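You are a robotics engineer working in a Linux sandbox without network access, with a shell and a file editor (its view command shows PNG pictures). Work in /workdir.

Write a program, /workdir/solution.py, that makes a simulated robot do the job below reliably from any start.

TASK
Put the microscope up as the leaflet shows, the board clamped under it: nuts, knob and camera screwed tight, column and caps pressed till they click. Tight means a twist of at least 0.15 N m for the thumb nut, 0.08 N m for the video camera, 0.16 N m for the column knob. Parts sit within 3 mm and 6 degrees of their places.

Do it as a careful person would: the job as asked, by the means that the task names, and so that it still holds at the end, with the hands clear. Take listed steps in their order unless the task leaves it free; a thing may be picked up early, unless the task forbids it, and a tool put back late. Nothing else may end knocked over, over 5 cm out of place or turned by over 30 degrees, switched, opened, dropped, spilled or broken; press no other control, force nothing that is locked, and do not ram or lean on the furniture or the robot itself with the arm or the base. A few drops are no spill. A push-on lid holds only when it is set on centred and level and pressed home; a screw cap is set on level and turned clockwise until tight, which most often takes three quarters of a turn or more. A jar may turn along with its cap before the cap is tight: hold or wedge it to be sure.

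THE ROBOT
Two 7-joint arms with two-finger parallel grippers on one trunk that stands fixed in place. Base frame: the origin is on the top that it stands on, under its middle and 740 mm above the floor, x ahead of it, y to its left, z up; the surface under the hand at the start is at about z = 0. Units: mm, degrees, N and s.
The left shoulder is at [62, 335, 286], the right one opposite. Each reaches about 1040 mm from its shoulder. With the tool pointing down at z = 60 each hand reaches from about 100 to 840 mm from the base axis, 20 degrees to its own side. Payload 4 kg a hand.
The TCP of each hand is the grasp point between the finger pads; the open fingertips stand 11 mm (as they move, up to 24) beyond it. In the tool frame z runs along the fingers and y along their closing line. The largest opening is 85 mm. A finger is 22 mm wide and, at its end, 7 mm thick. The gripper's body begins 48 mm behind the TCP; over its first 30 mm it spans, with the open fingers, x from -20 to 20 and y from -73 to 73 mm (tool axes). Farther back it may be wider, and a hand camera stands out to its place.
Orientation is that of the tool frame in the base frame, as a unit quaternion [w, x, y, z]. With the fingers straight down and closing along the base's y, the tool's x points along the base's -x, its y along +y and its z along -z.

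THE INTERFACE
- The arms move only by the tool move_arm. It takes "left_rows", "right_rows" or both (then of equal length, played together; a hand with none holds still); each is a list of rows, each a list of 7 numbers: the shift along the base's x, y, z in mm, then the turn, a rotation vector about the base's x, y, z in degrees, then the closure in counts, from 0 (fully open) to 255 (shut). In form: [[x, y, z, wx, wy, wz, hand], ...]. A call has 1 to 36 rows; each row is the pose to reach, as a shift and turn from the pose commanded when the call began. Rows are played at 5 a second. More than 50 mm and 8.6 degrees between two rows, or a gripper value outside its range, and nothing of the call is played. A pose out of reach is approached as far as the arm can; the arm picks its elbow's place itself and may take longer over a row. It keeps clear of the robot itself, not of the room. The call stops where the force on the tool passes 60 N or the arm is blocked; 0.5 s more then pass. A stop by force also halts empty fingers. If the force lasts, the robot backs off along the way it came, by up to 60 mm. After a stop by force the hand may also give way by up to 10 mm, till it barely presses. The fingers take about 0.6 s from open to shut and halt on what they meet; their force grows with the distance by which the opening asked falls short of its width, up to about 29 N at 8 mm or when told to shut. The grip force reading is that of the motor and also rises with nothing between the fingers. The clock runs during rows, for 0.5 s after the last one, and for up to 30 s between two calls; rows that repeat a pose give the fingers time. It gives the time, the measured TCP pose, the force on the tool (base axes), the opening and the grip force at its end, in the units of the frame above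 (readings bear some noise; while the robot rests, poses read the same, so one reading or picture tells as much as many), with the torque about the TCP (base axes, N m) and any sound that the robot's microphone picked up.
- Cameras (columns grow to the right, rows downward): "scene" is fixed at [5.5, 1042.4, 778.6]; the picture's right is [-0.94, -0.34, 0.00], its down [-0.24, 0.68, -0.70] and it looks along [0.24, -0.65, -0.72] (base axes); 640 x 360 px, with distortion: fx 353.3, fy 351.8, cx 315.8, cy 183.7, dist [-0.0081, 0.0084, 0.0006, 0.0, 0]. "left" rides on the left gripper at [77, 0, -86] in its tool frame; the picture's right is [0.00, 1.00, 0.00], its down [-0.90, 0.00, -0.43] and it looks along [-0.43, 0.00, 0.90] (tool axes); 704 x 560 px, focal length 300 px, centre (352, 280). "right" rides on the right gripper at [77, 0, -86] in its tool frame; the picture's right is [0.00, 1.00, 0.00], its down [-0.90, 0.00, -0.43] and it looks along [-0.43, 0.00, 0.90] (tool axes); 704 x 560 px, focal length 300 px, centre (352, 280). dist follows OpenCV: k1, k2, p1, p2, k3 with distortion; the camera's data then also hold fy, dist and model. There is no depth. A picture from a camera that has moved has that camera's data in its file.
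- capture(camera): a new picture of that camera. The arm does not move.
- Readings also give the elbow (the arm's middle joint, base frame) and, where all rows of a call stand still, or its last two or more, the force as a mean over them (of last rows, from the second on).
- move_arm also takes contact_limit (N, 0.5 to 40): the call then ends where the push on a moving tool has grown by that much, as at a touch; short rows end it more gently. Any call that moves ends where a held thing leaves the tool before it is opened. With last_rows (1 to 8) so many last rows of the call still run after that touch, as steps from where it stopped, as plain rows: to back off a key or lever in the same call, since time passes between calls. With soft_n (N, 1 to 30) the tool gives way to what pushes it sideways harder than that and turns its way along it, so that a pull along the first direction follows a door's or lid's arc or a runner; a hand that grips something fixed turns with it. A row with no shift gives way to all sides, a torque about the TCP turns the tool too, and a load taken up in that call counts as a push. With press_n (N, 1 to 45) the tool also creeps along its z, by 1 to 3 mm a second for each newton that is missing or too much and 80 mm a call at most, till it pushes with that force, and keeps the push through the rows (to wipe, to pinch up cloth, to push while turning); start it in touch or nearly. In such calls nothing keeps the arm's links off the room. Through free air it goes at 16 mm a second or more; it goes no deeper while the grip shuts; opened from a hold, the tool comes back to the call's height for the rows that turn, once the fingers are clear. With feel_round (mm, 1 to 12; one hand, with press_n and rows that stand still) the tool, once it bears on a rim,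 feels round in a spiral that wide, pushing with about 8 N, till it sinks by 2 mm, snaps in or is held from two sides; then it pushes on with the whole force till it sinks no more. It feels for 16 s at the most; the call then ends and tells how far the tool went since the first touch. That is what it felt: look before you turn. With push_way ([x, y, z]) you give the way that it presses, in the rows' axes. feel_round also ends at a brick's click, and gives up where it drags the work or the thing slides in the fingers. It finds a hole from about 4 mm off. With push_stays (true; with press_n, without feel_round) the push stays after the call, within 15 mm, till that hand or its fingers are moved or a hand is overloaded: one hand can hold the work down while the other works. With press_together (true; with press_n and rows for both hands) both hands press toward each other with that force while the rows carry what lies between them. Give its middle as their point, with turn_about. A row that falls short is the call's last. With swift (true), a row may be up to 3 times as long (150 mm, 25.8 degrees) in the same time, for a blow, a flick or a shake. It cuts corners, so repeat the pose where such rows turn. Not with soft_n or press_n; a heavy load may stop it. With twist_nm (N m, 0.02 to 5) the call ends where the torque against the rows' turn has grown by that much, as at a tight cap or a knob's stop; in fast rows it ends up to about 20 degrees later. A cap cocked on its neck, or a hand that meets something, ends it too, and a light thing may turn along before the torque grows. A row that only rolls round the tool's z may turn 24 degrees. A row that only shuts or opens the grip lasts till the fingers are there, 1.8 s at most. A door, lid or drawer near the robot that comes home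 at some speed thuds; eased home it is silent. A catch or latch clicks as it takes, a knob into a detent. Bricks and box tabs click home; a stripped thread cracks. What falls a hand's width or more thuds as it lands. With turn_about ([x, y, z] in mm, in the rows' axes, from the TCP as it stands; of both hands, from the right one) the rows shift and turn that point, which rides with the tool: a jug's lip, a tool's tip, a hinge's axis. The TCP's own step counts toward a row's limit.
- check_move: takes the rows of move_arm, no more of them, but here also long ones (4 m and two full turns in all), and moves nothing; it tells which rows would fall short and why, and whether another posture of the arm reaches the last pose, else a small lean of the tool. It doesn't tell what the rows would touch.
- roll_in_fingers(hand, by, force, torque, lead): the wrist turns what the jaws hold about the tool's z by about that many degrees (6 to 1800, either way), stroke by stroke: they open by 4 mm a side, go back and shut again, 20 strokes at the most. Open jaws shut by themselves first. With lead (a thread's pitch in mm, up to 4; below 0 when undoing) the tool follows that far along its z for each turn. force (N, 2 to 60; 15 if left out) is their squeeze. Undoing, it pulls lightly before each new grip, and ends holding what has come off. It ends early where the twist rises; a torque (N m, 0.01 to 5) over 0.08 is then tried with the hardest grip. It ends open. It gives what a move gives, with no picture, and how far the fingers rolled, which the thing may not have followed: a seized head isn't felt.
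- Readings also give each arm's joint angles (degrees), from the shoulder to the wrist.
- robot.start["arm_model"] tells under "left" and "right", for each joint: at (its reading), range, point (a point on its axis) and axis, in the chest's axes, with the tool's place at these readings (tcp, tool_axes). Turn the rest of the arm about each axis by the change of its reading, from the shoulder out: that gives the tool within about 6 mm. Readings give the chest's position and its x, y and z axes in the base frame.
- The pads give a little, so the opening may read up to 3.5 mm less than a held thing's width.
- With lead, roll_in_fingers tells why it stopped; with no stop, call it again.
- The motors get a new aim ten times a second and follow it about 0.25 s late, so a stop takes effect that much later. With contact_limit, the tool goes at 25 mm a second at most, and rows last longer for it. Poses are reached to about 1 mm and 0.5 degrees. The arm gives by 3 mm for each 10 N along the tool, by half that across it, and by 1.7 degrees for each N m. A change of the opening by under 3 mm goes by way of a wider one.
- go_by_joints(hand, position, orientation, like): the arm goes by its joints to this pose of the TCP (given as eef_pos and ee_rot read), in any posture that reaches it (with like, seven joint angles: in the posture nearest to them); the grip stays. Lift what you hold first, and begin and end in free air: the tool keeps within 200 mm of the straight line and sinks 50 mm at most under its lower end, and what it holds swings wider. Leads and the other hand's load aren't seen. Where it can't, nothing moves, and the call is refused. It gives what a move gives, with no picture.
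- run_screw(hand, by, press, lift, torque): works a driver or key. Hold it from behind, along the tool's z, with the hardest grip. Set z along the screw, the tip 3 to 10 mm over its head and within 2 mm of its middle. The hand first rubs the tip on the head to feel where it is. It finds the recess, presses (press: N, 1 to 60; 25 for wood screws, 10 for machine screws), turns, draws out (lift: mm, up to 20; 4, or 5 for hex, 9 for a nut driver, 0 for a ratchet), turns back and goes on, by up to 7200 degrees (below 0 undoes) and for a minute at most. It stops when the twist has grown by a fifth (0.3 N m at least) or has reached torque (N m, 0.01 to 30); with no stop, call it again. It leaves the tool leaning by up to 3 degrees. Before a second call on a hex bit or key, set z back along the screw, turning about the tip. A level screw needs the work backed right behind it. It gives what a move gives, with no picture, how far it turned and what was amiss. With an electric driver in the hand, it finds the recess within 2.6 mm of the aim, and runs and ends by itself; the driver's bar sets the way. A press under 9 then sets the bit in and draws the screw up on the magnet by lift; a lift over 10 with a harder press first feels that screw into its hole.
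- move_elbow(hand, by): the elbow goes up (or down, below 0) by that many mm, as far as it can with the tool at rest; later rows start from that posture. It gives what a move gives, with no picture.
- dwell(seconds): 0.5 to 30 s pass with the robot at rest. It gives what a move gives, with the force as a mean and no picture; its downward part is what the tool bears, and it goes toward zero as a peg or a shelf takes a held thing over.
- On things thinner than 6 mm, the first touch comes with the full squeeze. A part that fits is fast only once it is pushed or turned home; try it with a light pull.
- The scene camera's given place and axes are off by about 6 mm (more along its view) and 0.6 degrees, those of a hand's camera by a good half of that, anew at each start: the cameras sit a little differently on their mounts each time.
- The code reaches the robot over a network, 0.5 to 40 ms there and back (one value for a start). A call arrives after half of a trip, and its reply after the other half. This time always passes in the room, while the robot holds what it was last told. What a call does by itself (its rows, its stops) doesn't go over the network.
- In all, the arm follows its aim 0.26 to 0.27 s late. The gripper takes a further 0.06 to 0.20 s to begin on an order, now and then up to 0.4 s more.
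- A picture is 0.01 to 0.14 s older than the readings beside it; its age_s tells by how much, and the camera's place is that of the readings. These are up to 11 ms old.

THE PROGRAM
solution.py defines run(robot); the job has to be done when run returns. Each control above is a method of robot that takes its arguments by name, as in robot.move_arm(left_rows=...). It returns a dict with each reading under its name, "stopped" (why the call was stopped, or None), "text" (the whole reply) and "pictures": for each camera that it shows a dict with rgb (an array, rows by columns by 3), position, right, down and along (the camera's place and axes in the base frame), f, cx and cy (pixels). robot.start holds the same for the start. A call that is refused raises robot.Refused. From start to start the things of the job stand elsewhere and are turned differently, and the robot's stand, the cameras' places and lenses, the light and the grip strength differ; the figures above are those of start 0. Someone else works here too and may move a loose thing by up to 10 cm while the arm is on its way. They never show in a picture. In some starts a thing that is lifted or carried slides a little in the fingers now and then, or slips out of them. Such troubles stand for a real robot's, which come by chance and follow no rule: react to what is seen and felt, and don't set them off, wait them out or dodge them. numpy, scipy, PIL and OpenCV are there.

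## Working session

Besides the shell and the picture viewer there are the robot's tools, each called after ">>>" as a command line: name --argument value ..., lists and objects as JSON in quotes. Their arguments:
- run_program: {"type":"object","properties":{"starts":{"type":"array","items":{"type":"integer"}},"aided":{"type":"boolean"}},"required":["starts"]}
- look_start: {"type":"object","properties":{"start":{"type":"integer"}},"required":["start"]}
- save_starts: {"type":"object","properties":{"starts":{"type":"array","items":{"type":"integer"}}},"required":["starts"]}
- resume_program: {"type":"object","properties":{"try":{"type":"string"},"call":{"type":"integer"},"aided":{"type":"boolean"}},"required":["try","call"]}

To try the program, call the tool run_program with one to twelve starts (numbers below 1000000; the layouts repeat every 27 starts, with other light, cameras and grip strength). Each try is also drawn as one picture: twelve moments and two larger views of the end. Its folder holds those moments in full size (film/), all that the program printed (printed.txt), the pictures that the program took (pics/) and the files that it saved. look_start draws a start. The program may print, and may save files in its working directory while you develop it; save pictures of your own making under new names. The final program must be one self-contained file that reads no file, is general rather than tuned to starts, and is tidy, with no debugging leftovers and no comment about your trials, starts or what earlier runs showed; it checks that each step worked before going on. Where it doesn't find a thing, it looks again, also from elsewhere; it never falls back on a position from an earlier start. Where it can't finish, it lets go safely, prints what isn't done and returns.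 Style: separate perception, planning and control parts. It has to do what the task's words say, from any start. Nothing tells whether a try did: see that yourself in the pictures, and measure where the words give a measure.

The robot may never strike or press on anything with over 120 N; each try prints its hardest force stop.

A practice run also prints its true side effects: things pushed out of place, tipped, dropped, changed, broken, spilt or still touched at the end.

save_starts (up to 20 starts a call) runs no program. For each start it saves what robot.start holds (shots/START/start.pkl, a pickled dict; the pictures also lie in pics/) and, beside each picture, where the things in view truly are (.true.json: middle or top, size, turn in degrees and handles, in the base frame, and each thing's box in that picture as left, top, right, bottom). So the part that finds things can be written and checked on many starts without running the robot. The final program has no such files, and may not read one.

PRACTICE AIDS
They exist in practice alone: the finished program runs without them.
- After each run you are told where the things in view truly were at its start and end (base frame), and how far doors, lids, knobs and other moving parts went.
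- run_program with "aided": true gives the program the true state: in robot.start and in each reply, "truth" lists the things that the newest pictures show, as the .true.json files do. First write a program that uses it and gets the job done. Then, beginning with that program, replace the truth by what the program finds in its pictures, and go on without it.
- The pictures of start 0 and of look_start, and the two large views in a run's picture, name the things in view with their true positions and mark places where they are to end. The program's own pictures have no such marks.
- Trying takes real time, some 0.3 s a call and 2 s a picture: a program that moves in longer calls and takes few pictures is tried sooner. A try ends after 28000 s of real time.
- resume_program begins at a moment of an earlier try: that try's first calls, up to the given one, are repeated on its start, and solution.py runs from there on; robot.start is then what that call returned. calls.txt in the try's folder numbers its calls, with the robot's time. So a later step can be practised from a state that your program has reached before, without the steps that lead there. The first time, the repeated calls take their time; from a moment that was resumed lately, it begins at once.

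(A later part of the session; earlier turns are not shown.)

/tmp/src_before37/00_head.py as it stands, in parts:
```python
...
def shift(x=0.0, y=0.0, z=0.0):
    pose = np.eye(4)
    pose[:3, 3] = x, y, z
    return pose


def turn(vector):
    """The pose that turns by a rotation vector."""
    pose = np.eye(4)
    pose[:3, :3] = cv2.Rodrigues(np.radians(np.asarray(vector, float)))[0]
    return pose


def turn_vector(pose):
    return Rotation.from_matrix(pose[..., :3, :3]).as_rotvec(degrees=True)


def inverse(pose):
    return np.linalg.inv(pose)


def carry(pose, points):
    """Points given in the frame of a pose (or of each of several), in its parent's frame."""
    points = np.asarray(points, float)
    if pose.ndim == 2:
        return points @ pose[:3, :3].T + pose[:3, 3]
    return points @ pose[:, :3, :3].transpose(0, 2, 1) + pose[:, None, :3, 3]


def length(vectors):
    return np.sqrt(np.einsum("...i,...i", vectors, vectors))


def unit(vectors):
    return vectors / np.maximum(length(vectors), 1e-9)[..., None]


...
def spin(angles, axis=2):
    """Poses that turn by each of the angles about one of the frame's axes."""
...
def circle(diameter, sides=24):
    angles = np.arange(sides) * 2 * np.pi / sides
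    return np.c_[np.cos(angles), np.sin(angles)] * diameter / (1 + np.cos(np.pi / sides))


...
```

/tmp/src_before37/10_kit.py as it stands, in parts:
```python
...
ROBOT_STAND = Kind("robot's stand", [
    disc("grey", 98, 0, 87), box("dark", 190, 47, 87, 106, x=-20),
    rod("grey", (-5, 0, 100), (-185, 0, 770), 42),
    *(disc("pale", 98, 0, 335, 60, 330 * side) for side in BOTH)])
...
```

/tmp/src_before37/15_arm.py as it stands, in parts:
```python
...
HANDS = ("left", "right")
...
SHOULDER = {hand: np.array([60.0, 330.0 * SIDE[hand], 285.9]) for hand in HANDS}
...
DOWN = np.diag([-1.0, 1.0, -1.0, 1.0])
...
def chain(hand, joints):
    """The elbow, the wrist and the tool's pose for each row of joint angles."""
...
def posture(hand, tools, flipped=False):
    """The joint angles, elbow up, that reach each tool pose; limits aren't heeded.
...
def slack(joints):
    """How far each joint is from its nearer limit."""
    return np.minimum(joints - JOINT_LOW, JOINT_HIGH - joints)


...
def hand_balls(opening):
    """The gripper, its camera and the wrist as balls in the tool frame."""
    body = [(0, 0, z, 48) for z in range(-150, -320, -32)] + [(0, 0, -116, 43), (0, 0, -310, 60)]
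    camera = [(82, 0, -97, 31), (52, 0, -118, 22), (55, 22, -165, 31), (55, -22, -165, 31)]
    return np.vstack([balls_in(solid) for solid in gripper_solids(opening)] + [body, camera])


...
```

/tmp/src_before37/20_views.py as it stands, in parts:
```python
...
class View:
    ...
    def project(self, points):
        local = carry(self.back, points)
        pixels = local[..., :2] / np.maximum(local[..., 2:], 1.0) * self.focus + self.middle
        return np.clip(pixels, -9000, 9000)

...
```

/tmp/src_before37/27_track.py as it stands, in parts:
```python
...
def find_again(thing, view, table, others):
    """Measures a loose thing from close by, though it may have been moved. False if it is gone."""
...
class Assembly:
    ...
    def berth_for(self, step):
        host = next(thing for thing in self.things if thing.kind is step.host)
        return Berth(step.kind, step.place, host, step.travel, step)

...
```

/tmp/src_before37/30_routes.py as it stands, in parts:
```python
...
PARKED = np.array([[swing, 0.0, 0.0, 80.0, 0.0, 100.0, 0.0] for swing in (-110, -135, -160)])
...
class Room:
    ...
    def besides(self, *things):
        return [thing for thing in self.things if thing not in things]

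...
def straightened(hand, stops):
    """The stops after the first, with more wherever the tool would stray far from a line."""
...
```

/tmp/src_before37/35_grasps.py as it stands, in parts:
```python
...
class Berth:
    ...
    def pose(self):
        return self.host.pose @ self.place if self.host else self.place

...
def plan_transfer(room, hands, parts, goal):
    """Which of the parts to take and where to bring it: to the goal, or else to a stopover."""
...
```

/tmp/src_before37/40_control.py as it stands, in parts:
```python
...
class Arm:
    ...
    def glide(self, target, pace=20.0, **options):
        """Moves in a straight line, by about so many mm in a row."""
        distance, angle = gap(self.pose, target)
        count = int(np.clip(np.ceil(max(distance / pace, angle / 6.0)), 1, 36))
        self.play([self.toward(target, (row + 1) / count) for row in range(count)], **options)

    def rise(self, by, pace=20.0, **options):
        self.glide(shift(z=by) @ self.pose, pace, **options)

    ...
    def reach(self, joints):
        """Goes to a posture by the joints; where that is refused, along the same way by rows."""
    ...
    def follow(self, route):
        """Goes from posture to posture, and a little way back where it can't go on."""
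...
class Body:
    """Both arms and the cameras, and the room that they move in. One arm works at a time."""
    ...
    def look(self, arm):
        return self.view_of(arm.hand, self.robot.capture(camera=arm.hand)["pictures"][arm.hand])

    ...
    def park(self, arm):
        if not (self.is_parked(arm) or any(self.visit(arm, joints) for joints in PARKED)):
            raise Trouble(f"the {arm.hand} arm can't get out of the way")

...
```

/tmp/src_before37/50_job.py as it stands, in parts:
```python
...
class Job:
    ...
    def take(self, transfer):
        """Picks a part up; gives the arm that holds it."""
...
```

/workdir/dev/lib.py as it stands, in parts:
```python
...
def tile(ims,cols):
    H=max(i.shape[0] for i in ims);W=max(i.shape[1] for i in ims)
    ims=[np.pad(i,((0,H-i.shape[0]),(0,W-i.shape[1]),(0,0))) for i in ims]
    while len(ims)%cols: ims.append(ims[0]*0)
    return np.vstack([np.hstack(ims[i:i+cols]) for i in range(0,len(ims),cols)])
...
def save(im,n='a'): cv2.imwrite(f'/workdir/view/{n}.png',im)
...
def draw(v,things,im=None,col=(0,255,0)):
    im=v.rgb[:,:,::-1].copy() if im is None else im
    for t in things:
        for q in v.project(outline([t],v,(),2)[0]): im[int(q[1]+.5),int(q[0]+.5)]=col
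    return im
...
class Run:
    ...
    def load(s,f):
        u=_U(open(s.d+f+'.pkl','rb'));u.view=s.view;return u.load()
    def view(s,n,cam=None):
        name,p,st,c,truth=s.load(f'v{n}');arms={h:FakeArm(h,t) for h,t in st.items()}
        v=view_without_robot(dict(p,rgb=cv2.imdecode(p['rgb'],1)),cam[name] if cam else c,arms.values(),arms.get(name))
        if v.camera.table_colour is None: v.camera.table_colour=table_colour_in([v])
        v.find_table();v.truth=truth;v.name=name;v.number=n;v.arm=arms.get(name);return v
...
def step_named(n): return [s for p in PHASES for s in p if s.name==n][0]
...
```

View /workdir/view/a.png

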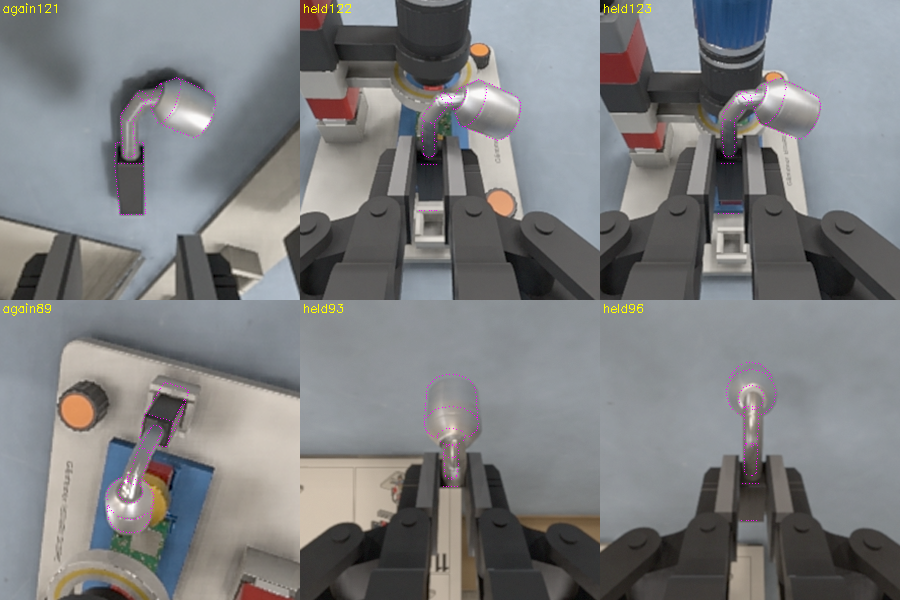

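```bash
cd /workdir && cat > /tmp/b.py <<'EOF'
exec(open('/workdir/dev/lib.py').read())
def probe(r,call,again,step):
    R=Run(r);room,A,done,*_=R.load('state%d'%call);goal=A.berth_for(step_named(step))
    parts=[t for t in room.besides(*A.things) if t.kind is goal.kind];a=R.load(again);parts=[min(parts,key=lambda t:length(t.centre-a[0].centre))]
    tr=plan_transfer(room,{'left':0,'right':.5},parts,goal);hold=tr.take.likeness@tr.grasp.tool
    print(r,tr.hand,tr.cost,tr.take.opening);p0=tr.part.pose;find_again(*a)
    for nm,p in (('planned',p0),('seen',a[0].pose)):
        tr.part.pose=p;B=hand_balls(round(tr.take.opening));out=[]
        for back in range(0,71,5):
            T=p@hold@shift(z=-back);M=carry(T,B[:,:3]);best=(99,)
            for t in room.things+['clutter']:
                P=room.clutter if t=='clutter' else t.points
                if not len(P): continue
                d=cKDTree(P).query(M)[0]-B[:,3]
                if d.min()<best[0]: best=(d.min(),t if t=='clutter' else t.kind.name+'*'*(t is tr.part),B[d.argmin()].round())
            out.append('%d z%.0f: %.1f %s %s'%(back,T[2,3],*best))
        print(nm,*out[::2],sep='\n   ')
probe('037_start416',1064,'again89','right side lamp')
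EOF
python /tmp/b.py; ./sm 037_start320 "== right side lamp" | head -40;  ./sm 037_start429 "== right side lamp" | head -70 | grep -v -E "held|measure|lowered"
```

```text
037_start416 left 6.565570117286458 34.0
planned
   0 z84: 7.0 side lamp* [ 7. 21.  4.  5.]
   10 z94: 7.0 side lamp* [ 0. 21. 19.  5.]
   20 z104: 7.7 side lamp* [  7. -21.  19.   5.]
   30 z113: 12.7 side lamp* [ 7. 21. 19.  5.]
   40 z123: 19.9 side lamp* [ 0. 21. 19.  5.]
   50 z132: 26.0 video camera [-13. -25. -21.   8.]
   60 z142: 27.4 video camera [-13. -25. -21.   8.]
   70 z151: 28.9 video camera [-13. -25. -21.   8.]
seen
   0 z82: 7.0 side lamp* [ 7. 21.  4.  5.]
   10 z92: 7.0 side lamp* [ 0. 21. 19.  5.]
   20 z101: 7.7 side lamp* [  7. -21.  19.   5.]
   30 z111: 12.7 side lamp* [ 7. 21. 19.  5.]
   40 z120: 14.5 video camera [-13. -25. -21.   8.]
   50 z130: 15.0 video camera [-13. -25. -21.   8.]
   60 z139: 15.7 video camera [-13. -25. -21.   8.]
   70 z149: 16.4 video camera [-13. -25. -21.   8.]
== right side lamp call 993 t 1816 cpu 94
 PLAN right side lamp VIA [347.8 465.1 12.8] left cost 18.4 w 12 z [0 -82 -57] tip [0 0.7 28.3] from [70.3 168.4 7.9] 8s
 again v85 side lamp True marks 0.54 0.06 0.53 delta [0.1 -0.6 -0.1 -0.5 -0.4 -0.9]
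 held v86 side lamp True marks 0.49 0.48 0.48 0.49 delta [-0.1 -0.4 0.3 -0.7 0.2 -0.2]
 measure v86 foot True marks 0.58 0.22 delta [0.8 0.4 0 0 0 0.6]
 lowered side lamp to 2.5 side [-0.1 0]
== right side lamp call 1023 t 1877 cpu 103
 PLAN right side lamp left cost 10.5 w 18 z [6 31 -95] tip [-19.6 4.5 49.5] from [338.7 464.3 52.3] 3s
 sits v87 side lamp True marks 0.53 0.54 0.54 0.48 0.48 delta [0.4 0 0 -0.1 -3.3 0.2]
 again v87 side lamp True marks delta [0.4 0 0 -0.1 -3.3 0.2]
right side lamp: the fingers didn't get hold of the part
== right side lamp call 1034 t 1902 cpu 106
 PLAN right side lamp left cost 13.7 w 18 z [-11 28 -95] tip [-32.1 1.4 52] from [336.8 464 51.8] 13s
 sits v88 side lamp True marks 0.58 0.59 0.59 0.59 0.59 delta [0.1 0 0 -0.1 -0.5 0.2]
 again v88 side lamp True marks delta [0.1 0 0 -0.1 -0.5 0.2]
right side lamp: the fingers didn't get hold of the part
== right side lamp call 1042 t 1925 cpu 119
 PLAN right side lamp VIA [346.8 465.5 12.8] left cost 14.1 w 12 z [-42 0 -91] tip [-0.2 0 27.4] from [336.6 464 51.7] 16s
 sits v89 side lamp True marks 0.47 0.63 0.63 0.63 0.63 delta [0.4 0.1 0 0.4 -3.7 0.3]
 again v89 side lamp True marks delta [0.4 0.1 0 0.4 -3.7 0.3]
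 held v90 side lamp True marks 0.46 0.46 0.46 0.46 delta [-1.7 -0.3 0 -0.5 2.7 0]
 measure v90 foot True marks 0.64 0.11 delta [-0.9 -1.3 0 0 0 -0.2]
 lowered side lamp to -0.3 side [-0.3 -2.4]
== right side lamp call 1075 t 1988 cpu 136
 PLAN right side lamp left cost 8.5 w 18 z [6 31 -95] tip [-21.5 3.1 52.8] from [349.6 457.9 52.2] 2s
 sits v91 side lamp True marks 0.46 0.46 0.46 0.48 0.48 delta [0.4 -0.2 0 -1.9 -3.2 -0.5]
 again v91 side lamp True marks delta [0.4 -0.2 0 -1.9 -3.2 -0.5]
 held v92 side lamp True marks 0.42 0.26 0.26 0.38 delta [-0.3 0.8 2.4 1.3 0.4 0.6]
 measure v92 foot True marks 0.56 0.56 delta [0.3 0.9 0 0 0 -0.4]
 lowered side lamp to 17.1 side [-2.1 2.7]
 held v93 side lamp True marks 0.44 0.44 0.46 0.37 delta [0 0.5 0.1 0.5 0 0.1]
 measure v93 foot True marks 0.54 delta [-0.1 0.2 0 0 0 -0.3]
 lowered side lamp to 18.0 side [-1.5 5.4]
 held v94 side lamp True marks 0.44 0.43 0.37 0.42 delta [0.1 0.4 0.1 0.5 -0.1 0]
 measure v94 foot True marks 0.55 delta [0.4 0.6 0 0 0 -1]
 lowered side lamp to 18.0 side [0.2 5.9]
right side lamp: the part doesn't go into its place
 held v95 side lamp True marks 0.46 0.44 0.47 0.45 delta [0.1 0.6 0 0.5 -0.1 0.1]
 measure v95 foot True marks 0.53 0.60 0.03 delta [0.1 0 0 0 0 -0.1]
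 lowered side lamp to 17.9 side [-4.3 3.9]
== right side lamp call 999 t 1812 cpu 100
 PLAN right side lamp VIA [328 99.5 6.1] left cost 33.5 w 12 z [0 -91 -42] tip [0 -1.5 32.6] from [553.4 137.8 8.5] 38s
 again v87 side lamp True marks 0.62 0.06 0.61 delta [0.2 -0.9 -0.3 -0.9 0.5 -0.8]
right side lamp: the fingers didn't get hold of the part
== right side lamp call 1008 t 1859 cpu 139
 PLAN right side lamp VIA [328 99.5 6.1] left cost 36.5 w 12 z [0 -91 -42] tip [0 -1.6 35.7] from [552.8 137.6 8.3] 52s
 again v88 side lamp True marks 0.60 0.05 0.61 delta [0.2 -0.9 0 -1 0 -0.5]
right side lamp: the fingers didn't get hold of the part
== right side lamp call 1016 t 1900 cpu 191
 PLAN right side lamp VIA [301.8 67.2 6.1] left cost 37.2 w 18 z [11 -99 6] tip [-20.9 -1.4 63] from [501.8 110.8 8] 51s
 again v89 side lamp True marks 0.35 0.05 delta [-1.2 -0.5 -2.2 -1.7 2 2.9]
right side lamp: the fingers didn't get hold of the part
== right side lamp call 1029 t 1952 cpu 244
 PLAN right side lamp VIA [348 159.5 6.1] right cost 36.6 w 18 z [11 -99 6] tip [-24.5 -5.6 60.9] from [552.6 137.6 8.2] 55s
 again v90 side lamp True marks 0.41 0.04 delta [0.8 0.5 -0.5 0.2 -1.1 2.4]
== right side lamp call 1064 t 2055 cpu 300
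 PLAN right side lamp VIA [271.5 505.5 13.8] left cost 21.9 w 12 z [0 -82 -57] tip [0 0.6 28] from [340 120 7.8] 44s
 again v94 side lamp True marks 0.61 0.05 0.64 delta [2 0.6 0.8 1 -0.3 -1.1]
== right side lamp call 1101 t 2153 cpu 346
 PLAN right side lamp VIA [271 504.6 13.8] left cost 12.2 w 12 z [-26 0 -97] tip [1.4 0 21.9] from [262 504.5 53.1] 24s
 sits v96 side lamp True marks 0.49 0.49 0.49 0.48 0.48 delta [0.4 0 0 0.4 -3.6 -0.7]
 again v96 side lamp True marks delta [0.4 0 0 0.4 -3.6 -0.7]
== right side lamp call 1137 t 2225 cpu 371
 PLAN right side lamp left cost 6.2 w 12 z [-71 0 -71] tip [-3.1 0 26.8] from [270.8 496.2 53.1] 1s
 sits v98 side lamp True marks 0.52 0.50 0.52 0.49 0.49 delta [0 0.1 0 0.8 0 -0.7]
 again v98 side lamp True marks delta [0 0.1 0 0.8 0 -0.7]
 sits v100 side lamp True marks 0.53 0.52 0.53 0.52 0.52 delta [0 0 0 0.1 0.2 -0.1]
right side lamp: done
== left side lamp call 1207 t 2326 cpu 373
 PLAN left side lamp VIA [348 99.5 6.1] right cost 26.3 w 18 z [22 -97 13] tip [-26.4 -3.4 59.8] from [502.2 108.9 8.1] 6s
 again v101 side lamp True marks 0.40 0.05 0.51 delta [2.2 6.8 -0.1 4.3 -1.5 -2.2]
== left side lamp call 1237 t 2398 cpu 381
 PLAN left side lamp VIA [271.3 507.3 13.7] left cost 13.4 w 12 z [0 -82 -57] tip [0 0.6 28] from [340 60 7.8] 2s
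 again v103 side lamp True marks 0.60 0.05 0.60 delta [0.2 0.4 -1.1 0.6 -0.6 -0.4]
== left side lamp call 1278 t 2475 cpu 384
 PLAN left side lamp left cost 4.2 w 12 z [-26 0 -97] tip [1.4 0 21.9] from [261.8 504.7 53] 1s
 sits v105 side lamp True marks 0.47 0.48 0.48 0.47 0.47 delta [0.6 0.1 0 0.7 -4.8 -0.9]
 again v105 side lamp True marks delta [0.6 0.1 0 0.7 -4.8 -0.9]
left side lamp: the fingers didn't get hold of the part
== left side lamp call 1286 t 2487 cpu 385
 PLAN left side lamp left cost 7.4 w 12 z [-42 0 -91] tip [-4.2 0 23.7] from [259.1 504.5 52.2] 1s
 sits v106 side lamp True marks 0.54 0.35 0.54 0.50 0.50 delta [-0.2 -0.1 0 -1 1.9 1]
 again v106 side lamp True marks delta [-0.2 -0.1 0 -1 1.9 1]
 sits v108 side lamp True marks 0.47 0.49 0.49 0.53 0.54 delta [0.4 -0.1 0 -0.7 -3.7 1]
left side lamp: done
== screen call 1319 t 2550 cpu 387
 PLAN screen left cost 1.0 w 14 z [0 0 -100] tip [0 0 38] from [477 89.2 60.8] 1s
```

```bash
cd /workdir && ./lg 037_start416 1066 1076 190; ./lg 037_start320 1028 1042 190; cat > /tmp/a.py <<'EOF'
exec(open('/workdir/dev/lib.py').read())
ims=[]
for r,f in (('037_start416','again89'),('037_start320','again87'),('037_start429','again87'),('037_start429','again89')):
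    a=Run(r).load(f);find_again(*a);ims.append(draw(a[1],[a[0]]+[t for t in a[3] if length(t.centre-a[0].centre)<250 and t.kind is not ROBOT_STAND]))
save(tile(ims,2))
EOF
python /tmp/a.py
```

```text
 #1066 1983 l J -> [219.9 7.5 250.6] F [0.5 -0.3 0.9] Tz -0.01 op 85.2 g0 q3 -4 
 #1067 1990 l J -> [243.5 21.9 232.5] F [0.4 0.7 -0.4] Tz 0.04 op 85.2 g0 q3 -1 
 #1068 1996 l J -> [289.8 -8.6 249.7] F [0.8 -0.5 -0.2] Tz -0.02 op 85.2 g0 q3 2 
 #1069 1997 l J -> [290.4 -8.7 150.7] F [0.2 0.5 -0.1] Tz 0.02 op 85.2 g0 q3 1 
 sits v89 side lamp True marks 0.51 0.54 0.54 0.31 0.31 delta [0.6 0.2 0 1.7 -4.7 -2]
 again v89 side lamp True marks delta [0.6 0.2 0 1.7 -4.7 -2]
 #1071 1999 l 1x[0 0 0 0 0 0 153] -> [290.4 -8.6 151] F [0.5 -1 -0.1] Tz 0.00 op 33.5 g0 q3 1 
 #1072 1999 l 1x[2.3 -10.2 -9.7 4.7 1.9 -2.1 153] -> [293.6 -18 140.8] F [0.4 -0.3 0] Tz 0.01 op 33.5 g0 q3 2 
 #1073 2002 l 15x[-18.9 -2.4 -54.6 -0.2 0.2 0.3 153] conta=3.5 -> [285.2 -19.8 118.8] F [0.8 0 -0.1] Tz 0.04 op 33.5 g0 q3 1 TOUCH 
 #1074 2002 l 1x[0 0 0 0 0 0 153] -> [285.4 -19.7 118.9] F [0.5 0.1 -0.2] Tz -0.01 op 33.5 g0 q3 1 
 #1075 2005 l 9x[22 1.7 66.4 0 0 0 153] -> [308.3 -18.2 184.8] F [-0.4 -0.5 0.3] Tz -0.01 op 33.5 g0 q3 3 
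right side lamp: the fingers didn't get hold of the part
== right side lamp call 1075 t 2005 cpu 156
 PLAN right side lamp left cost 9.7 w 18 z [-11 28 -95] tip [-24.8 4.2 47.5] from [270.3 -4.7 52.2] 4s
 #1076 2010 l 1x[0 0 0 0 0 0 0] -> [307.9 -18.2 184.3] F [-0.6 0 0.3] Tz 0.00 op 85.2 g0 q3 3 
 #1028 1895 l J -> [327.7 436.3 151.8] F [0.8 -0.1 0.5] Tz 0.01 op 85.5 g0 q3 -2 
 sits v87 side lamp True marks 0.53 0.54 0.54 0.48 0.48 delta [0.4 0 0 -0.1 -3.3 0.2]
 again v87 side lamp True marks delta [0.4 0 0 -0.1 -3.3 0.2]
 #1030 1896 l 1x[0 0 0 0 0 0 153] -> [327.9 436.5 152.2] F [-0.1 -0.4 0] Tz -0.01 op 33.8 g0 q3 -2 
 #1031 1897 l 1x[-6.9 2.6 -8.9 0.3 -3.4 0 153] -> [321.4 438.8 143.8] F [-0.1 -0.6 0.8] Tz 0.03 op 33.8 g0 q3 0 
 #1032 1899 l 15x[2.4 18.8 -55.4 0.1 0 0.2 153] conta=3.5 -> [321.9 445.6 124.4] F [0.2 0.3 1.1] Tz 0.01 op 33.8 g0 q3 2 TOUCH 
 #1033 1900 l 1x[0 0 0 0 0 0 153] -> [321.9 445.5 124.5] F [1.1 0.8 0.9] Tz 0.01 op 33.8 g0 q3 2 
 #1034 1902 l 9x[-3.1 -22.2 66.3 0 0 0 153] -> [319.4 422.6 190.9] F [-0.1 0 -0.2] Tz -0.01 op 33.8 g0 q3 -3 
right side lamp: the fingers didn't get hold of the part
== right side lamp call 1034 t 1902 cpu 106
 PLAN right side lamp left cost 13.7 w 18 z [-11 28 -95] tip [-32.1 1.4 52] from [336.8 464 51.8] 13s
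 #1035 1916 l 1x[0 0 0 0 0 0 0] -> [319.2 422.8 190.5] F [-0.5 0.1 -0.2] Tz 0.00 op 84.9 g0 q3 -3 
 #1036 1917 l J -> [324.4 435.9 153.9] F [0.4 0 0.3] Tz 0.03 op 84.9 g0 q3 -1 
 sits v88 side lamp True marks 0.58 0.59 0.59 0.59 0.59 delta [0.1 0 0 -0.1 -0.5 0.2]
 again v88 side lamp True marks delta [0.1 0 0 -0.1 -0.5 0.2]
 #1038 1919 l 1x[0 0 0 0 0 0 153] -> [324.4 435.7 154] F [-0.5 0.7 0.7] Tz -0.04 op 33.5 g0 q3 -1 
 #1039 1920 l 1x[-2 3.3 -8 -0.2 -0.5 0.2 153] -> [321.7 438.8 145.6] F [0.2 0 0.9] Tz 0.01 op 33.5 g0 q3 0 
 #1040 1922 l 15x[-5.6 15.4 -55.2 0 0 0.1 153] conta=3.5 -> [319.3 447.7 115.3] F [0 0.6 -0.3] Tz 0.02 op 33.5 g0 q3 1 TOUCH 
 #1041 1923 l 1x[0 0 0 0 0 0 153] -> [319.2 447.6 115.3] F [-0.2 0.2 0.5] Tz 0.01 op 33.5 g0 q3 1 
 #1042 1925 l 9x[7.6 -18.5 67.1 0 0 0 153] -> [327.3 428.4 182.8] F [1 -0.5 0.1] Tz 0.02 op 33.5 g0 q3 -1 
right side lamp: the fingers didn't get hold of the part
== right side lamp call 1042 t 1925 cpu 119
 PLAN right side lamp VIA [346.8 465.5 12.8] left cost 14.1 w 12 z [-42 0 -91] tip [-0.2 0 27.4] from [336.6 464 51.7] 16s
```

View /workdir/view/a.png

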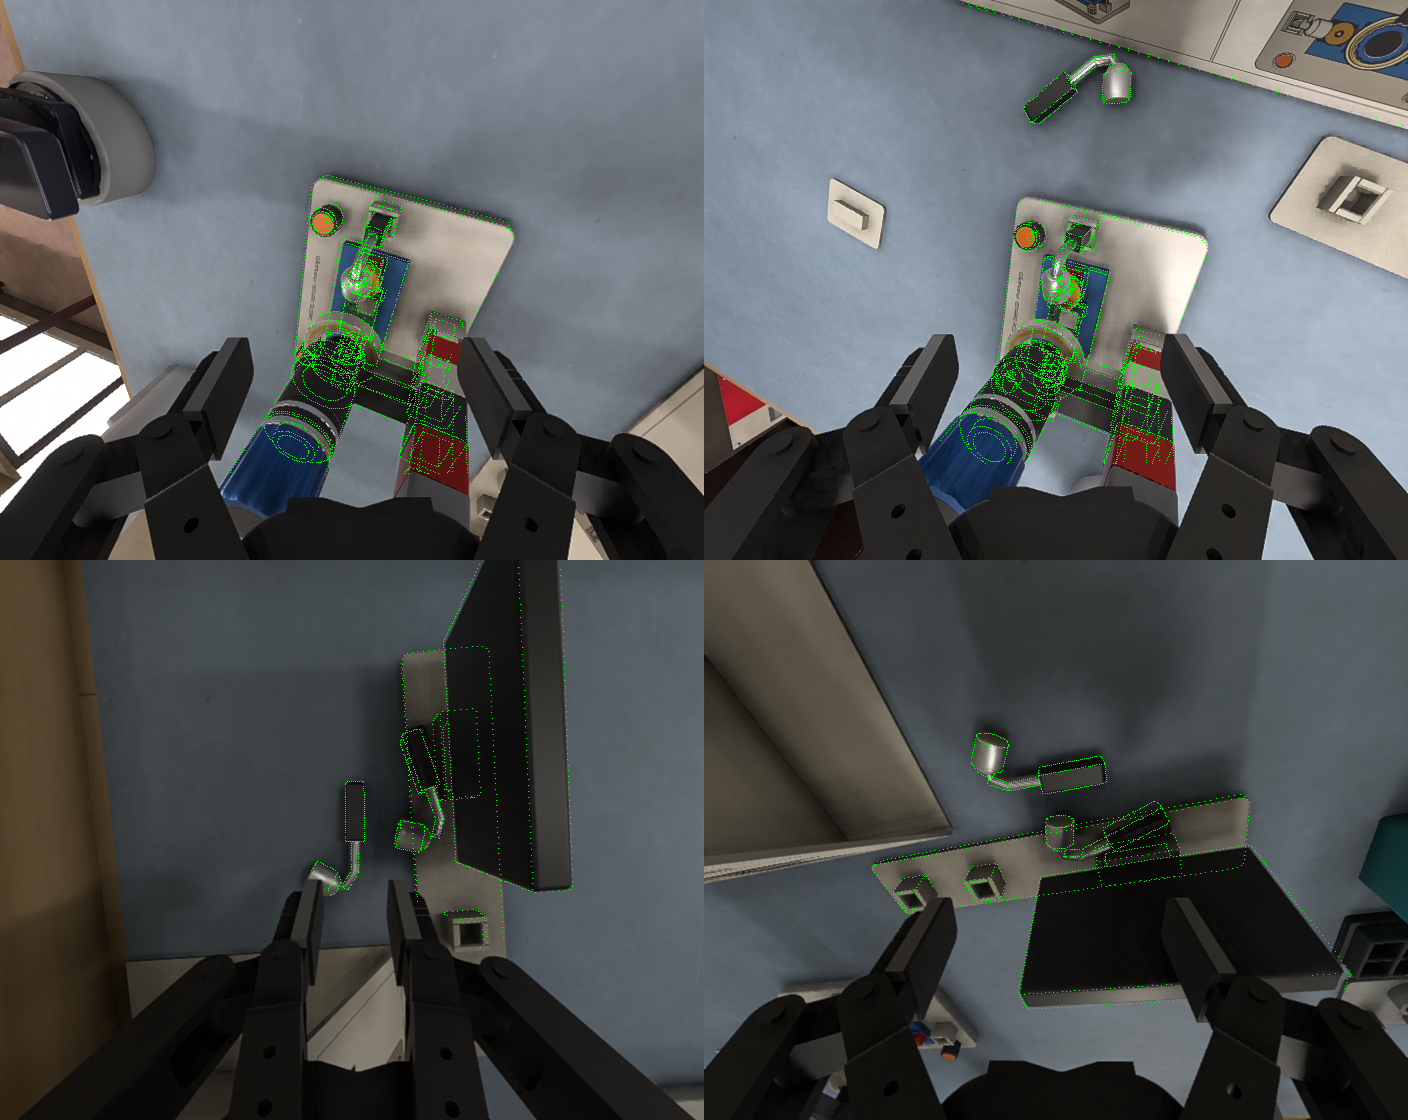

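```bash
cd /workdir && cat > /tmp/b.py <<'EOF'
exec(open('/workdir/dev/lib.py').read())
def probe(r,again,tcp,rot,op):
    R=Run(r);a=R.load(again);v=a[1];find_again(*a);T=turn(rot)@v.arm.pose;T[:3,3]=tcp;B=hand_balls(op);print(r,again,'z',T[:3,2],'x',T[:3,0])
    out=[]
    for t in [a[0]]+a[3]:
        P=carry(inverse(T),t.points);D=length(P[:,None]-B[:,:3])-B[:,3];i,j=np.unravel_index(D.argmin(),D.shape)
        if D.min()<30: out.append((D.min(),t.kind.name,P[i].round(),B[j].round()))
    for o in sorted(out,key=lambda o:o[0]): print('   %.1f'%o[0],*o[1:])
probe('037_start416','again89',(285.2,-19.8,118.8),(4.6,2,-2),34)
probe('037_start320','again87',(321.9,445.6,124.4),(0.3,-3.4,0),34)
probe('037_start320','again88',(319.3,447.7,115.3),(-.2,-.5,.2),34)
probe('037_start429','again87',(543.4,144,36.6),(0,0,0),28)
probe('037_start429','again105',(280.4,503.3,84.1),(0,-4.8,0),28)
EOF
python /tmp/b.py; ./lg 037_start429 1003 1007; ./lg 037_start429 1281 1285; ls runs/037_start416/ runs/037_start416/film
```

```text
037_start416 again89 z [-0.31 -0.03 -0.95] x [-0.17  0.99  0.03]
   14.4 video camera [-34. -30. -23.] [-13. -25. -21.   8.]
   14.4 zoom lens [-34. -29. -18.] [-13. -25. -21.   8.]
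   18.3 side lamp [ 4.  6. 37.] [ 0. 21. 19.  5.]
   19.2 column knob [-49.  18. -82.] [   0.    0. -116.   43.]
   20.3 lens arm [-32. -22.  20.] [ -7. -21.  19.   5.]
   25.2 screen bracket [-46.  20. -55.] [-13.  18. -54.   8.]
   26.0 column spacer [-46.  26. -33.] [-13.  23. -32.   8.]
   29.9 ring light [-27. -12.  46.] [ -7. -21.  19.   5.]
037_start320 again87 z [ 0.05  0.32 -0.95] x [0.94 0.29 0.15]
   7.4 video camera [-27. -27. -33.] [-13. -23. -32.   8.]
   8.6 zoom lens [-29. -27. -18.] [-13. -25. -21.   8.]
   10.8 column knob [-36.  19. -81.] [   0.    0. -116.   43.]
   15.6 screen bracket [-36.  20. -56.] [-13.  18. -54.   8.]
   19.5 column spacer [-39.  26. -37.] [-13.  23. -32.   8.]
   20.2 lens arm [-32. -22.  21.] [ -7. -21.  19.   5.]
   22.6 column [-42.  24. -56.] [-13.  18. -54.   8.]
   23.4 side lamp [ 2.  6. 43.] [ 0. 21. 19.  5.]
037_start320 again88 z [-0.11  0.26 -0.96] x [ 0.94  0.35 -0.01]
   9.2 zoom lens [-30. -27. -20.] [-13. -25. -21.   8.]
   10.3 video camera [-30. -28. -30.] [-13. -23. -32.   8.]
   14.3 lens arm [-26. -21.  19.] [ -7. -21.  19.   5.]
   15.6 side lamp [11.  6. 33.] [ 7. 21. 19.  5.]
   18.5 column knob [-48.  19. -83.] [   0.    0. -116.   43.]
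   23.4 screen bracket [-44.  21. -56.] [-13.  18. -54.   8.]
   23.5 ring light [-20. -14.  44.] [ -7. -21.  19.   5.]
   23.7 column spacer [-44.  27. -35.] [-13.  23. -32.   8.]
037_start429 again87 z [-0.01 -0.39 -0.92] x [-0.08 -0.92  0.39]
   3.6 side lamp [-2. 26. 20.] [ 0. 18. 20.  5.]
   4.6 screen [ 14.  59. -44.] [  6.  50. -48.   8.]
   5.4 side lamp [-16. -22.  20.] [ -7. -18.  20.   5.]
   7.6 leaflet [ -30.  -39. -106.] [   0.    0. -116.   43.]
   19.0 rack [-11.  39.  29.] [-7. 18. 20.  5.]
037_start429 again105 z [-0.17  0.   -0.98] x [ 0.98  0.   -0.17]
   0.4 video camera [-12.  66. -67.] [ -6.  59. -69.   8.]
   4.1 zoom lens [-10.  66. -57.] [ -6.  54. -59.   8.]
   10.0 side lamp [-10.  -3.  21.] [ -7. -18.  20.   5.]
   14.2 lens arm [ -8.  61. -21.] [ -6.  40. -27.   8.]
   18.9 thumb nut [ 1. 30. 40.] [ 0. 18. 20.  5.]
   21.2 screen bracket [ 34.  67. -74.] [  6.  59. -69.   8.]
   21.6 column spacer [ 35.  67. -69.] [  6.  59. -69.   8.]
   25.5 ring light [-1. 55.  6.] [ -1.  32. -17.   8.]
   27.9 column [ 40.  71. -74.] [  6.  59. -69.   8.]
   28.8 foot [ 10. -12.  53.] [  7. -18.  20.   5.]
   28.8 board clamp [ 8. 29. 52.] [ 7. 18. 20.  5.]
 #1004 1852 l 1x[0 0 0 0 0 0 171] -> [544.6 167.3 93.6] F [0 -0.3 -0.7] Tz 0.04 op 28.4 g0 q3 -2 
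 #1005 1852 l 1x[-1.9 -3.5 -7.2 0.9 -0.9 0.6 171] -> [544.1 163.3 85.9] F [0 -0.5 -0.6] Tz -0.01 op 28.4 g0 q3 -2 
 #1006 1856 l 15x[-0.9 -21.1 -53.3 0 0.1 -0.2 171] conta=3.5 -> [543.4 144 36.6] F [-0.3 0.7 0.6] Tz 0.01 op 28.4 g0 q3 -5 TOUCH 
 #1007 1857 l 1x[0 0 0 0 0 0 171] -> [542.5 144.8 36.7] F [0.8 -0.1 1.4] Tz 0.00 op 28.4 g0 q3 -5 
 #1282 2480 l 1x[0 0 0 0 0 0 171] -> [297 503.6 126.9] F [-0.3 0.3 0.2] Tz 0.00 op 27.9 g0 q3 0 
 #1283 2481 l 1x[-10.9 -0.5 -6 0.6 -4.7 -0.9 171] -> [285.6 502.4 121.1] F [-0.3 -0.1 0.5] Tz -0.02 op 27.9 g0 q3 -1 
 #1284 2484 l 15x[-9.7 1.7 -57.3 0 -0.1 -0.1 171] conta=3.5 -> [280.4 503.3 84.1] F [0.1 0.5 0.3] Tz 0.00 op 27.9 g0 q3 0 TOUCH 
 #1285 2485 l 1x[0 0 0 0 0 0 171] -> [280.4 503.3 84] F [-0.6 0.6 -0.2] Tz 0.01 op 27.9 g0 q3 0 
runs/037_start416/:
calls.txt
film
film.png
log.txt
pics
printed.txt
rec
solution.py

runs/037_start416/film:
00_0s.png
01_57s.png
02_104s.png
03_208s.png
04_326s.png
05_507s.png
06_779s.png
07_962s.png
08_1188s.png
09_1463s.png
10_1804s.png
11_2171s.png
```

```bash
cd /workdir && cat > /tmp/a.py <<'EOF'
exec(open('/workdir/dev/lib.py').read())
best=[]
for d in sorted(glob.glob('runs/03[457]_start*')):
    R=Run(d[5:])
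    for n in (1,2,3):
        name,p,st,c,truth=R.load(f'v{n}')
        for h in HANDS:
            if h==name: continue
            T=st[h][1];P=carry(T,(-30,0,-100));e=np.array(p['position']);w=P-e;z=w@p['along']
            if z>0 and abs(w@p['right'])/z<.8 and abs(w@p['down'])/z<(.45 if name=='scene' else .8): best.append((length(w)*(1.5-abs(unit(w)@T[:3,1])),d[5:],n,h))
best.sort();print(best[:8]);ims=[]
for _,r,n,h in best[:6]:
    R=Run(r);v=R.view(n);T=R.load(f'v{n}')[2][h][1];c=v.project(carry(T,(0,0,-90)));dist=length(T[:3,3]-v.eye);k=400/(2*150*v.focus[0]/dist)
    M=np.array([[k,0,200-k*c[0]],[0,k,200-k*c[1]]]);im=cv2.warpAffine(v.rgb[:,:,::-1].copy(),M,(400,400),flags=cv2.INTER_CUBIC);im=(255*(im/255.)**.6).astype(np.uint8)
    for P in ((-49,18,-82),(0,0,0),(77,0,-86)):
        q=v.project(carry(T,P))@M[:,:2].T+M[:,2];cv2.circle(im,(int(q[0]),int(q[1])),3,(0,255,0),-1)
    ims.append(im)
save(tile(ims,3))
EOF
python /tmp/a.py
```

```text
[(np.float64(521.4582829628257), '035_start319', 1, 'right'), (np.float64(683.4977648511846), '035_start319', 1, 'left'), (np.float64(820.9911712434268), '037_start429', 1, 'left'), (np.float64(829.4594962334436), '035_start299', 1, 'right'), (np.float64(843.7007932192068), '034_start228', 1, 'left'), (np.float64(858.4402231048724), '034_start240', 1, 'right'), (np.float64(941.2486502034034), '034_start231', 1, 'left'), (np.float64(972.9763109865298), '035_start299', 1, 'left')]
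```

View /workdir/view/a.png

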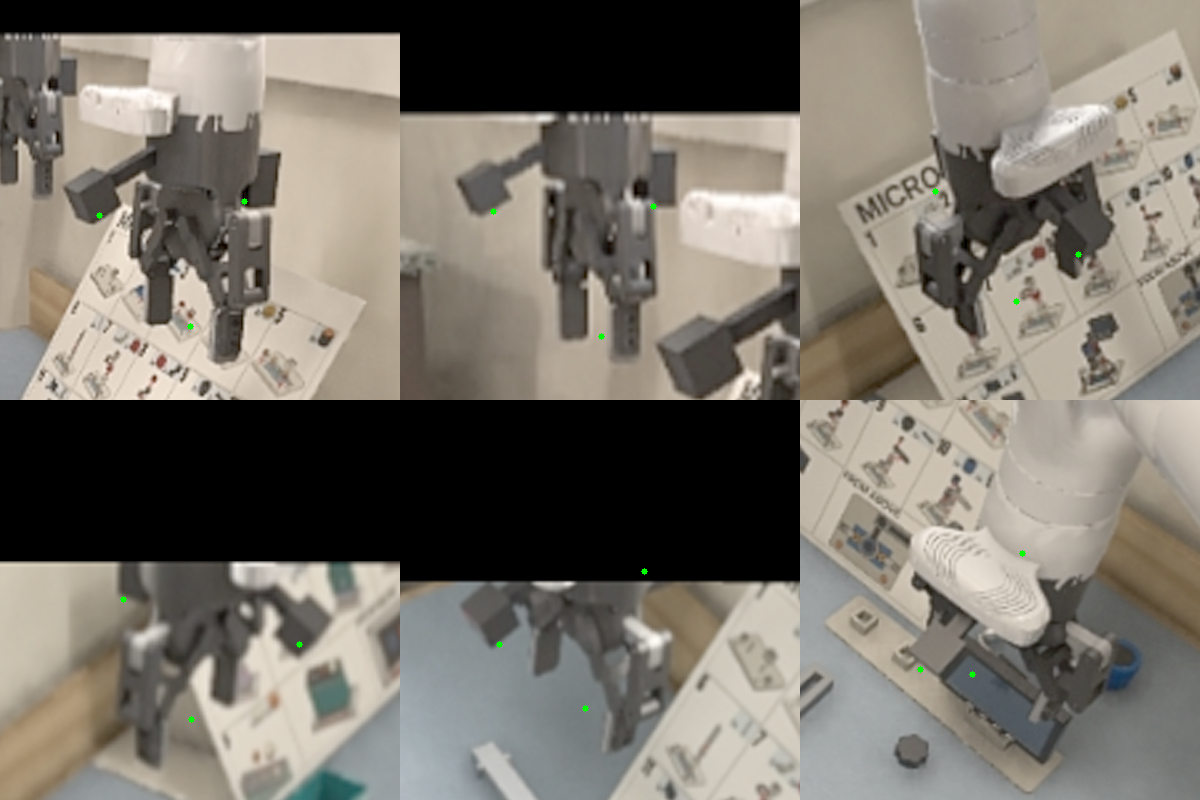

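```bash
cd /workdir && cat > dev/x3.py <<'EOF'
def _run(robot):
    body=Body(robot);L,Rt=body.arms['left'],body.arms['right']
    for a in (L,Rt): a.rise(max(0,400-a.pose[2,3]))
    body.park(L)
    Rt.follow(straightened('right',[Rt.joints,posture('right',shift(270,0,400)@DOWN@spin(180))]))
    base=shift(300,-100,250)@spin(90,0)
    J=[posture('left',base@spin(r),f) for f in (False,True) for r in (0,90,180,270)];print(np.array(J))
    base=shift(300,-80,190)@spin(125,0)
    J=[posture('left',base@spin(r)) for r in (0,90,180,270)];print(np.array(J));J=sorted([j for j in J if slack(j).min()>0],key=lambda j:j[6])
    L.follow(straightened('left',[L.joints,posture('left',shift(0,250,0)@chain('left',J[0])[2])]))
    for j in J: L.reach(j);body.look(Rt)
    L.glide(shift(0,250,100)@L.pose);L.follow(straightened('left',[L.joints,PARKED[0]]))
    S=SHOULDER['left']*(1,1,0);shown=0
    for yaw in (0,90,-90,45,-45):
      for d in (5,-45,-80):
        for tilt in (0,7,15,30):
          for h in (29,100):
            T=lambda r:shift(*S)@spin(d)@shift(r,0,h)@spin(tilt,1)@spin(yaw+180)@DOWN
            if (d,tilt,h)==(5,0,29) or (tilt,h)==(0,29):
                j=posture('right',shift(z=230)@T(230))
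                if slack(j).min()<0: j=posture('right',shift(z=130)@T(200))
                ok=slack(j).min()>0 and Rt.follow(straightened('right',[Rt.joints,j]))
            if not ok: continue
            ts=np.array([T(r) for r in np.arange(170,64,-3.)])
            rows=np.c_[ts[:,:3,3]-Rt.pose[:3,3],turn_vector(ts@inverse(Rt.pose)),np.full(len(ts),140)].round(2).tolist()
            o=robot.r.check_move(right_rows=rows);print('CM',yaw,d,tilt,h,o['text'][:420].replace('\n',' '))
EOF
dev/mkx dev/x3.py
```

```text
(no output)
```

>>> run_program --starts '[413]'

```text
start 413: the program ran to its end; ended at 155 s after 161 calls; force stops 0; side effects: none; picture: runs/038_start413/film.png
truly, at the start (base frame, mm): microscope foot middle [221.0, -46.0, 20.0], turned 73.0 degrees; stage plate middle [255.0, 199.0, 6.0], turned 8.0 degrees; logic board middle [236.0, 341.0, 15.0], turned -59.0 degrees; board clamp middle [60.0, 251.0, 5.0], turned 104.0 degrees; column spacer middle [533.0, 332.0, 12.0], turned 133.0 degrees; board clamp middle [468.0, 366.0, 5.0], turned 44.0 degrees; column spacer middle [428.0, 12.0, 12.0], turned 178.0 degrees; ring light middle [283.0, -215.0, 12.0], turned -90.0 degrees; lens arm middle [287.0, -290.0, 15.0], turned -97.0 degrees; zoom lens middle [237.0, -433.0, 38.0], turned 93.0 degrees; screen bracket middle [635.0, -346.0, 10.0], turned -90.0 degrees; small screen middle [475.0, -276.0, 55.0], turned -89.0 degrees; side lamp middle [175.0, -305.0, 9.0], turned 122.0 degrees; side lamp middle [382.0, -178.0, 8.0], turned 174.0 degrees; thumb nut middle [367.0, 3.0, 7.0], turned -176.0 degrees; dimmer cap middle [82.0, 9.0, 8.0], turned -106.0 degrees
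truly, at the end (base frame, mm): microscope foot middle [221.0, -46.0, 20.0], turned 73.0 degrees; stage plate middle [255.0, 199.0, 6.0], turned 8.0 degrees; logic board middle [236.0, 341.0, 15.0], turned -59.0 degrees; board clamp middle [60.0, 251.0, 5.0], turned 104.0 degrees; column spacer middle [533.0, 332.0, 12.0], turned 133.0 degrees; board clamp middle [468.0, 366.0, 5.0], turned 44.0 degrees; column spacer middle [428.0, 12.0, 12.0], turned 178.0 degrees; ring light middle [283.0, -215.0, 12.0], turned -90.0 degrees; lens arm middle [287.0, -290.0, 15.0], turned -97.0 degrees; screen bracket middle [635.0, -346.0, 10.0], turned -90.0 degrees; small screen middle [475.0, -276.0, 55.0], turned -89.0 degrees; side lamp middle [175.0, -305.0, 9.0], turned 122.0 degrees; side lamp middle [382.0, -178.0, 8.0], turned 174.0 degrees; thumb nut middle [367.0, 3.0, 7.0], turned -176.0 degrees; dimmer cap middle [82.0, 9.0, 8.0], turned -106.0 degrees; thumb nut middle [336.0, 416.0, 7.0], turned -29.0 degrees
CM -45 -80 30 100 right hand would fall END t 155 cpu 2 mb 139
```

```bash
cd /workdir && grep -v "^CM" runs/038_start413/log.txt | cut -c1-120 | head -40; grep "^CM" runs/038_start413/log.txt | head -8; ls runs/038_start413/rec
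```

```text
   #1 2 l 5x[ 0. 0. 87.8 0. 0. 0. 0. ]  -> [449.6  93.8 400.7] F [-0.1  0.2 -0.6] Tz 0.02 op 85.4 g0 q3 -24  
   #2 3 r 3x[ 0. 0. 58.5 0. 0. 0. 0. ]  -> [ 373.2 -267.9  399.9] F [-0.4  0.7  0.5] Tz 0.03 op 85.2 g0 q3 70  
   #3 8 l J  -> [358.3 572.3 429.9] F [ 1.1 -0.2 -0.4] Tz 0.00 op 85.4 g0 q3 -8  
   #4 12 l J  -> [-45.  621.4 451.9] F [0.5 0.1 0.6] Tz 0.02 op 85.4 g0 q3 19  
   #5 17 r J  -> [ 307.2 -140.7  472.1] F [-0.9 -0.3 -0.6] Tz 0.00 op 85.2 g0 q3 33  
   #6 23 r J  -> [268.6   0.7 400.2] F [-0.5  0.4 -0.1] Tz 0.02 op 85.2 g0 q3 1  
[[  26.7   49.3    0.   139.9 -116.4   94.1   98.3]
 [  26.7   49.3    0.   139.9 -116.4   94.1 -171.7]
 [  26.7   49.3    0.   139.9 -116.4   94.1  -81.7]
 [  26.7   49.3    0.   139.9 -116.4   94.1    8.3]
 [  26.7   49.3    0.   139.9   63.6  -94.1  -81.7]
 [  26.7   49.3    0.   139.9   63.6  -94.1    8.3]
 [  26.7   49.3    0.   139.9   63.6  -94.1   98.3]
 [  26.7   49.3    0.   139.9   63.6  -94.1 -171.7]]
[[  33.1   25.9    0.   135.  -108.9   46.5   67.8]
 [  33.1   25.9    0.   135.  -108.9   46.5  157.8]
 [  33.1   25.9    0.   135.  -108.9   46.5 -112.2]
 [  33.1   25.9    0.   135.  -108.9   46.5  -22.2]]
   #7 26 l J  -> [306.2 496.5 275.1] F [-0.5 -0.6 -0.1] Tz 0.01 op 85.4 g0 q3 8  
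   #8 30 l J  -> [299.5 167.2 189.6] F [-0.7  0.1 -0.4] Tz 0.02 op 85.4 g0 q3 -0  
   #9 33 l J  -> [299.6 -81.1 189.9] F [ 0.2  0.5 -0.5] Tz -0.01 op 85.4 g0 q3 -1  
   #11 38 l J  -> [299.3 -81.4 190.4] F [-0.2  0.2  0.4] Tz 0.00 op 85.4 g0 q3 -0  
   #13 44 l J  -> [299.2 -81.1 189.8] F [ 0.6  0.  -0.5] Tz -0.01 op 85.4 g0 q3 1  
   #15 49 l J  -> [299.1 -81.2 189.9] F [ 0.8 -0.4  0.1] Tz -0.01 op 85.4 g0 q3 1  
   #17 52 l 14x[ 0. 250. 100. -0. -0. -0. 0.]  -> [297.9 169.6 289.6] F [ 0.1 -0.8  0.1] Tz 0.00 op 85.4 g0 q3 21  
   #18 57 l J  -> [278.4 487.9 336.4] F [-0.6  0.1 -0.4] Tz -0.01 op 85.4 g0 q3 16  
   #19 61 l J  -> [-44.5 620.9 451.9] F [0.8 0.3 0.1] Tz -0.01 op 85.4 g0 q3 39  
   #20 64 r J  -> [258.  348.  159.1] F [0.4 0.4 0.3] Tz -0.05 op 85.2 g0 q3 0  
   #21 68 r J  -> [221.6 167.4 259.1] F [ 0.  -0.4 -0.3] Tz 0.02 op 85.2 g0 q3 2  
   #22 71 r J  -> [ 98.6 104.  258.6] F [ 0.8 -0.1  0.3] Tz 0.02 op 85.2 g0 q3 -1  
   #23 76 r J  -> [173.  265.8 234.8] F [ 0.3  0.5 -0.7] Tz 0.01 op 85.2 g0 q3 -0  
   #24 82 r J  -> [258.4 347.6 158.1] F [ 0.   0.1 -0.8] Tz 0.00 op 85.2 g0 q3 -4  
   #25 85 r J  -> [221.4 168.5 259.3] F [0.6 0.1 0.1] Tz 0.01 op 85.2 g0 q3 1  
   #26 88 r J  -> [ 98.5 103.6 258.7] F [ 0.4  0.1 -0.1] Tz 0.01 op 85.2 g0 q3 1  
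   #27 93 r J  -> [258.  347.5 158.6] F [-0.5 -0.3 -0.4] Tz 0.02 op 85.2 g0 q3 3  
   #28 98 r J  -> [258.  319.4 194.3] F [0.2 0.1 0.1] Tz 0.01 op 85.2 g0 q3 0  
   #29 103 r J  -> [251.2 279.1 224.2] F [ 0.2 -0.1 -0.2] Tz -0.03 op 85.2 g0 q3 0  
   #30 107 r J  -> [238.8 228.3 245.6] F [0.2 1.1 0.6] Tz 0.02 op 85.2 g0 q3 -2  
   #31 112 r J  -> [221.4 168.1 259.1] F [-0.4  0.1 -0.3] Tz -0.01 op 85.2 g0 q3 -3  
   #32 115 r J  -> [ 98.6 103.5 258.6] F [-0.5  0.2  0.1] Tz 0.00 op 85.2 g0 q3 -0  
CM 0 5 0 29 right hand would fall short: row 22, 23, 24, 25, 26, 27, 28, 29, 30, 31, 32, 33, 34, 35, 36 (row 22: the arm would meet the other arm; short by 6.0 mm and 0.0 degrees; no clear posture reaches the last pose from here)
CM 0 5 0 100 right hand would fall short: row 22, 23, 24, 25, 26, 27, 28, 29, 30, 31, 32, 33, 34, 35, 36 (row 22: the arm would meet the robot's body; short by 5.0 mm and 0.0 degrees; no clear posture reaches the last pose from here)
CM 0 5 7 29 right hand would fall short: row 25, 26, 27, 28, 29, 30, 31, 32, 33, 34, 35, 36 (row 25: the arm would meet the robot's body; short by 4.0 mm and 0.0 degrees; no clear posture reaches the last pose from here; it does with the tool turned by [19.0, 23.0, -3.0] degrees about the base axes)
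CM 0 5 7 100 right hand would fall short: row 25, 26, 27, 28, 29, 30, 31, 32, 33, 34, 35, 36 (row 25: the arm would meet the robot's body; short by 4.0 mm and 0.0 degrees; no clear posture reaches the last pose from here; it does with the tool turned by [19.0, 23.0, -3.0] degrees about the base axes)
CM 0 5 15 29 right hand would fall short: row 29, 30, 31, 32, 33, 34, 35, 36 (row 29: the arm would meet the robot's body; short by 3.0 mm and 0.0 degrees; no clear posture reaches the last pose from here; it does with the tool turned by [19.0, 23.0, -5.0] degrees about the base axes)
CM 0 5 15 100 right hand would fall short: row 29, 30, 31, 32, 33, 34, 35, 36 (row 29: the arm would meet the robot's body; short by 3.0 mm and 0.0 degrees; no clear posture reaches the last pose from here; it does with the tool turned by [19.0, 23.0, -5.0] degrees about the base axes)
CM 0 5 30 29 right hand would fall short: row 1, 2, 3, 4, 5, 6, 7, 8, 9, 10, 11, 12, 13, 14 (row 1: joint 4 at its end (1 is at the shoulder); short by 66.0 mm and 15.0 degrees; another posture of the arm reaches the last pose)
CM 0 5 30 100 right hand would fall short: row 1, 2, 3, 4, 5, 6, 7, 8, 9, 10, 11, 12, 13, 14, 15, 16, 17 (row 1: joint 4 at its end (1 is at the shoulder); short by 48.0 mm and 22.0 degrees; another posture of the arm reaches the last pose)
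v1.pkl
v2.pkl
v3.pkl
v4.pkl
v5.pkl
v6.pkl
v7.pkl
```

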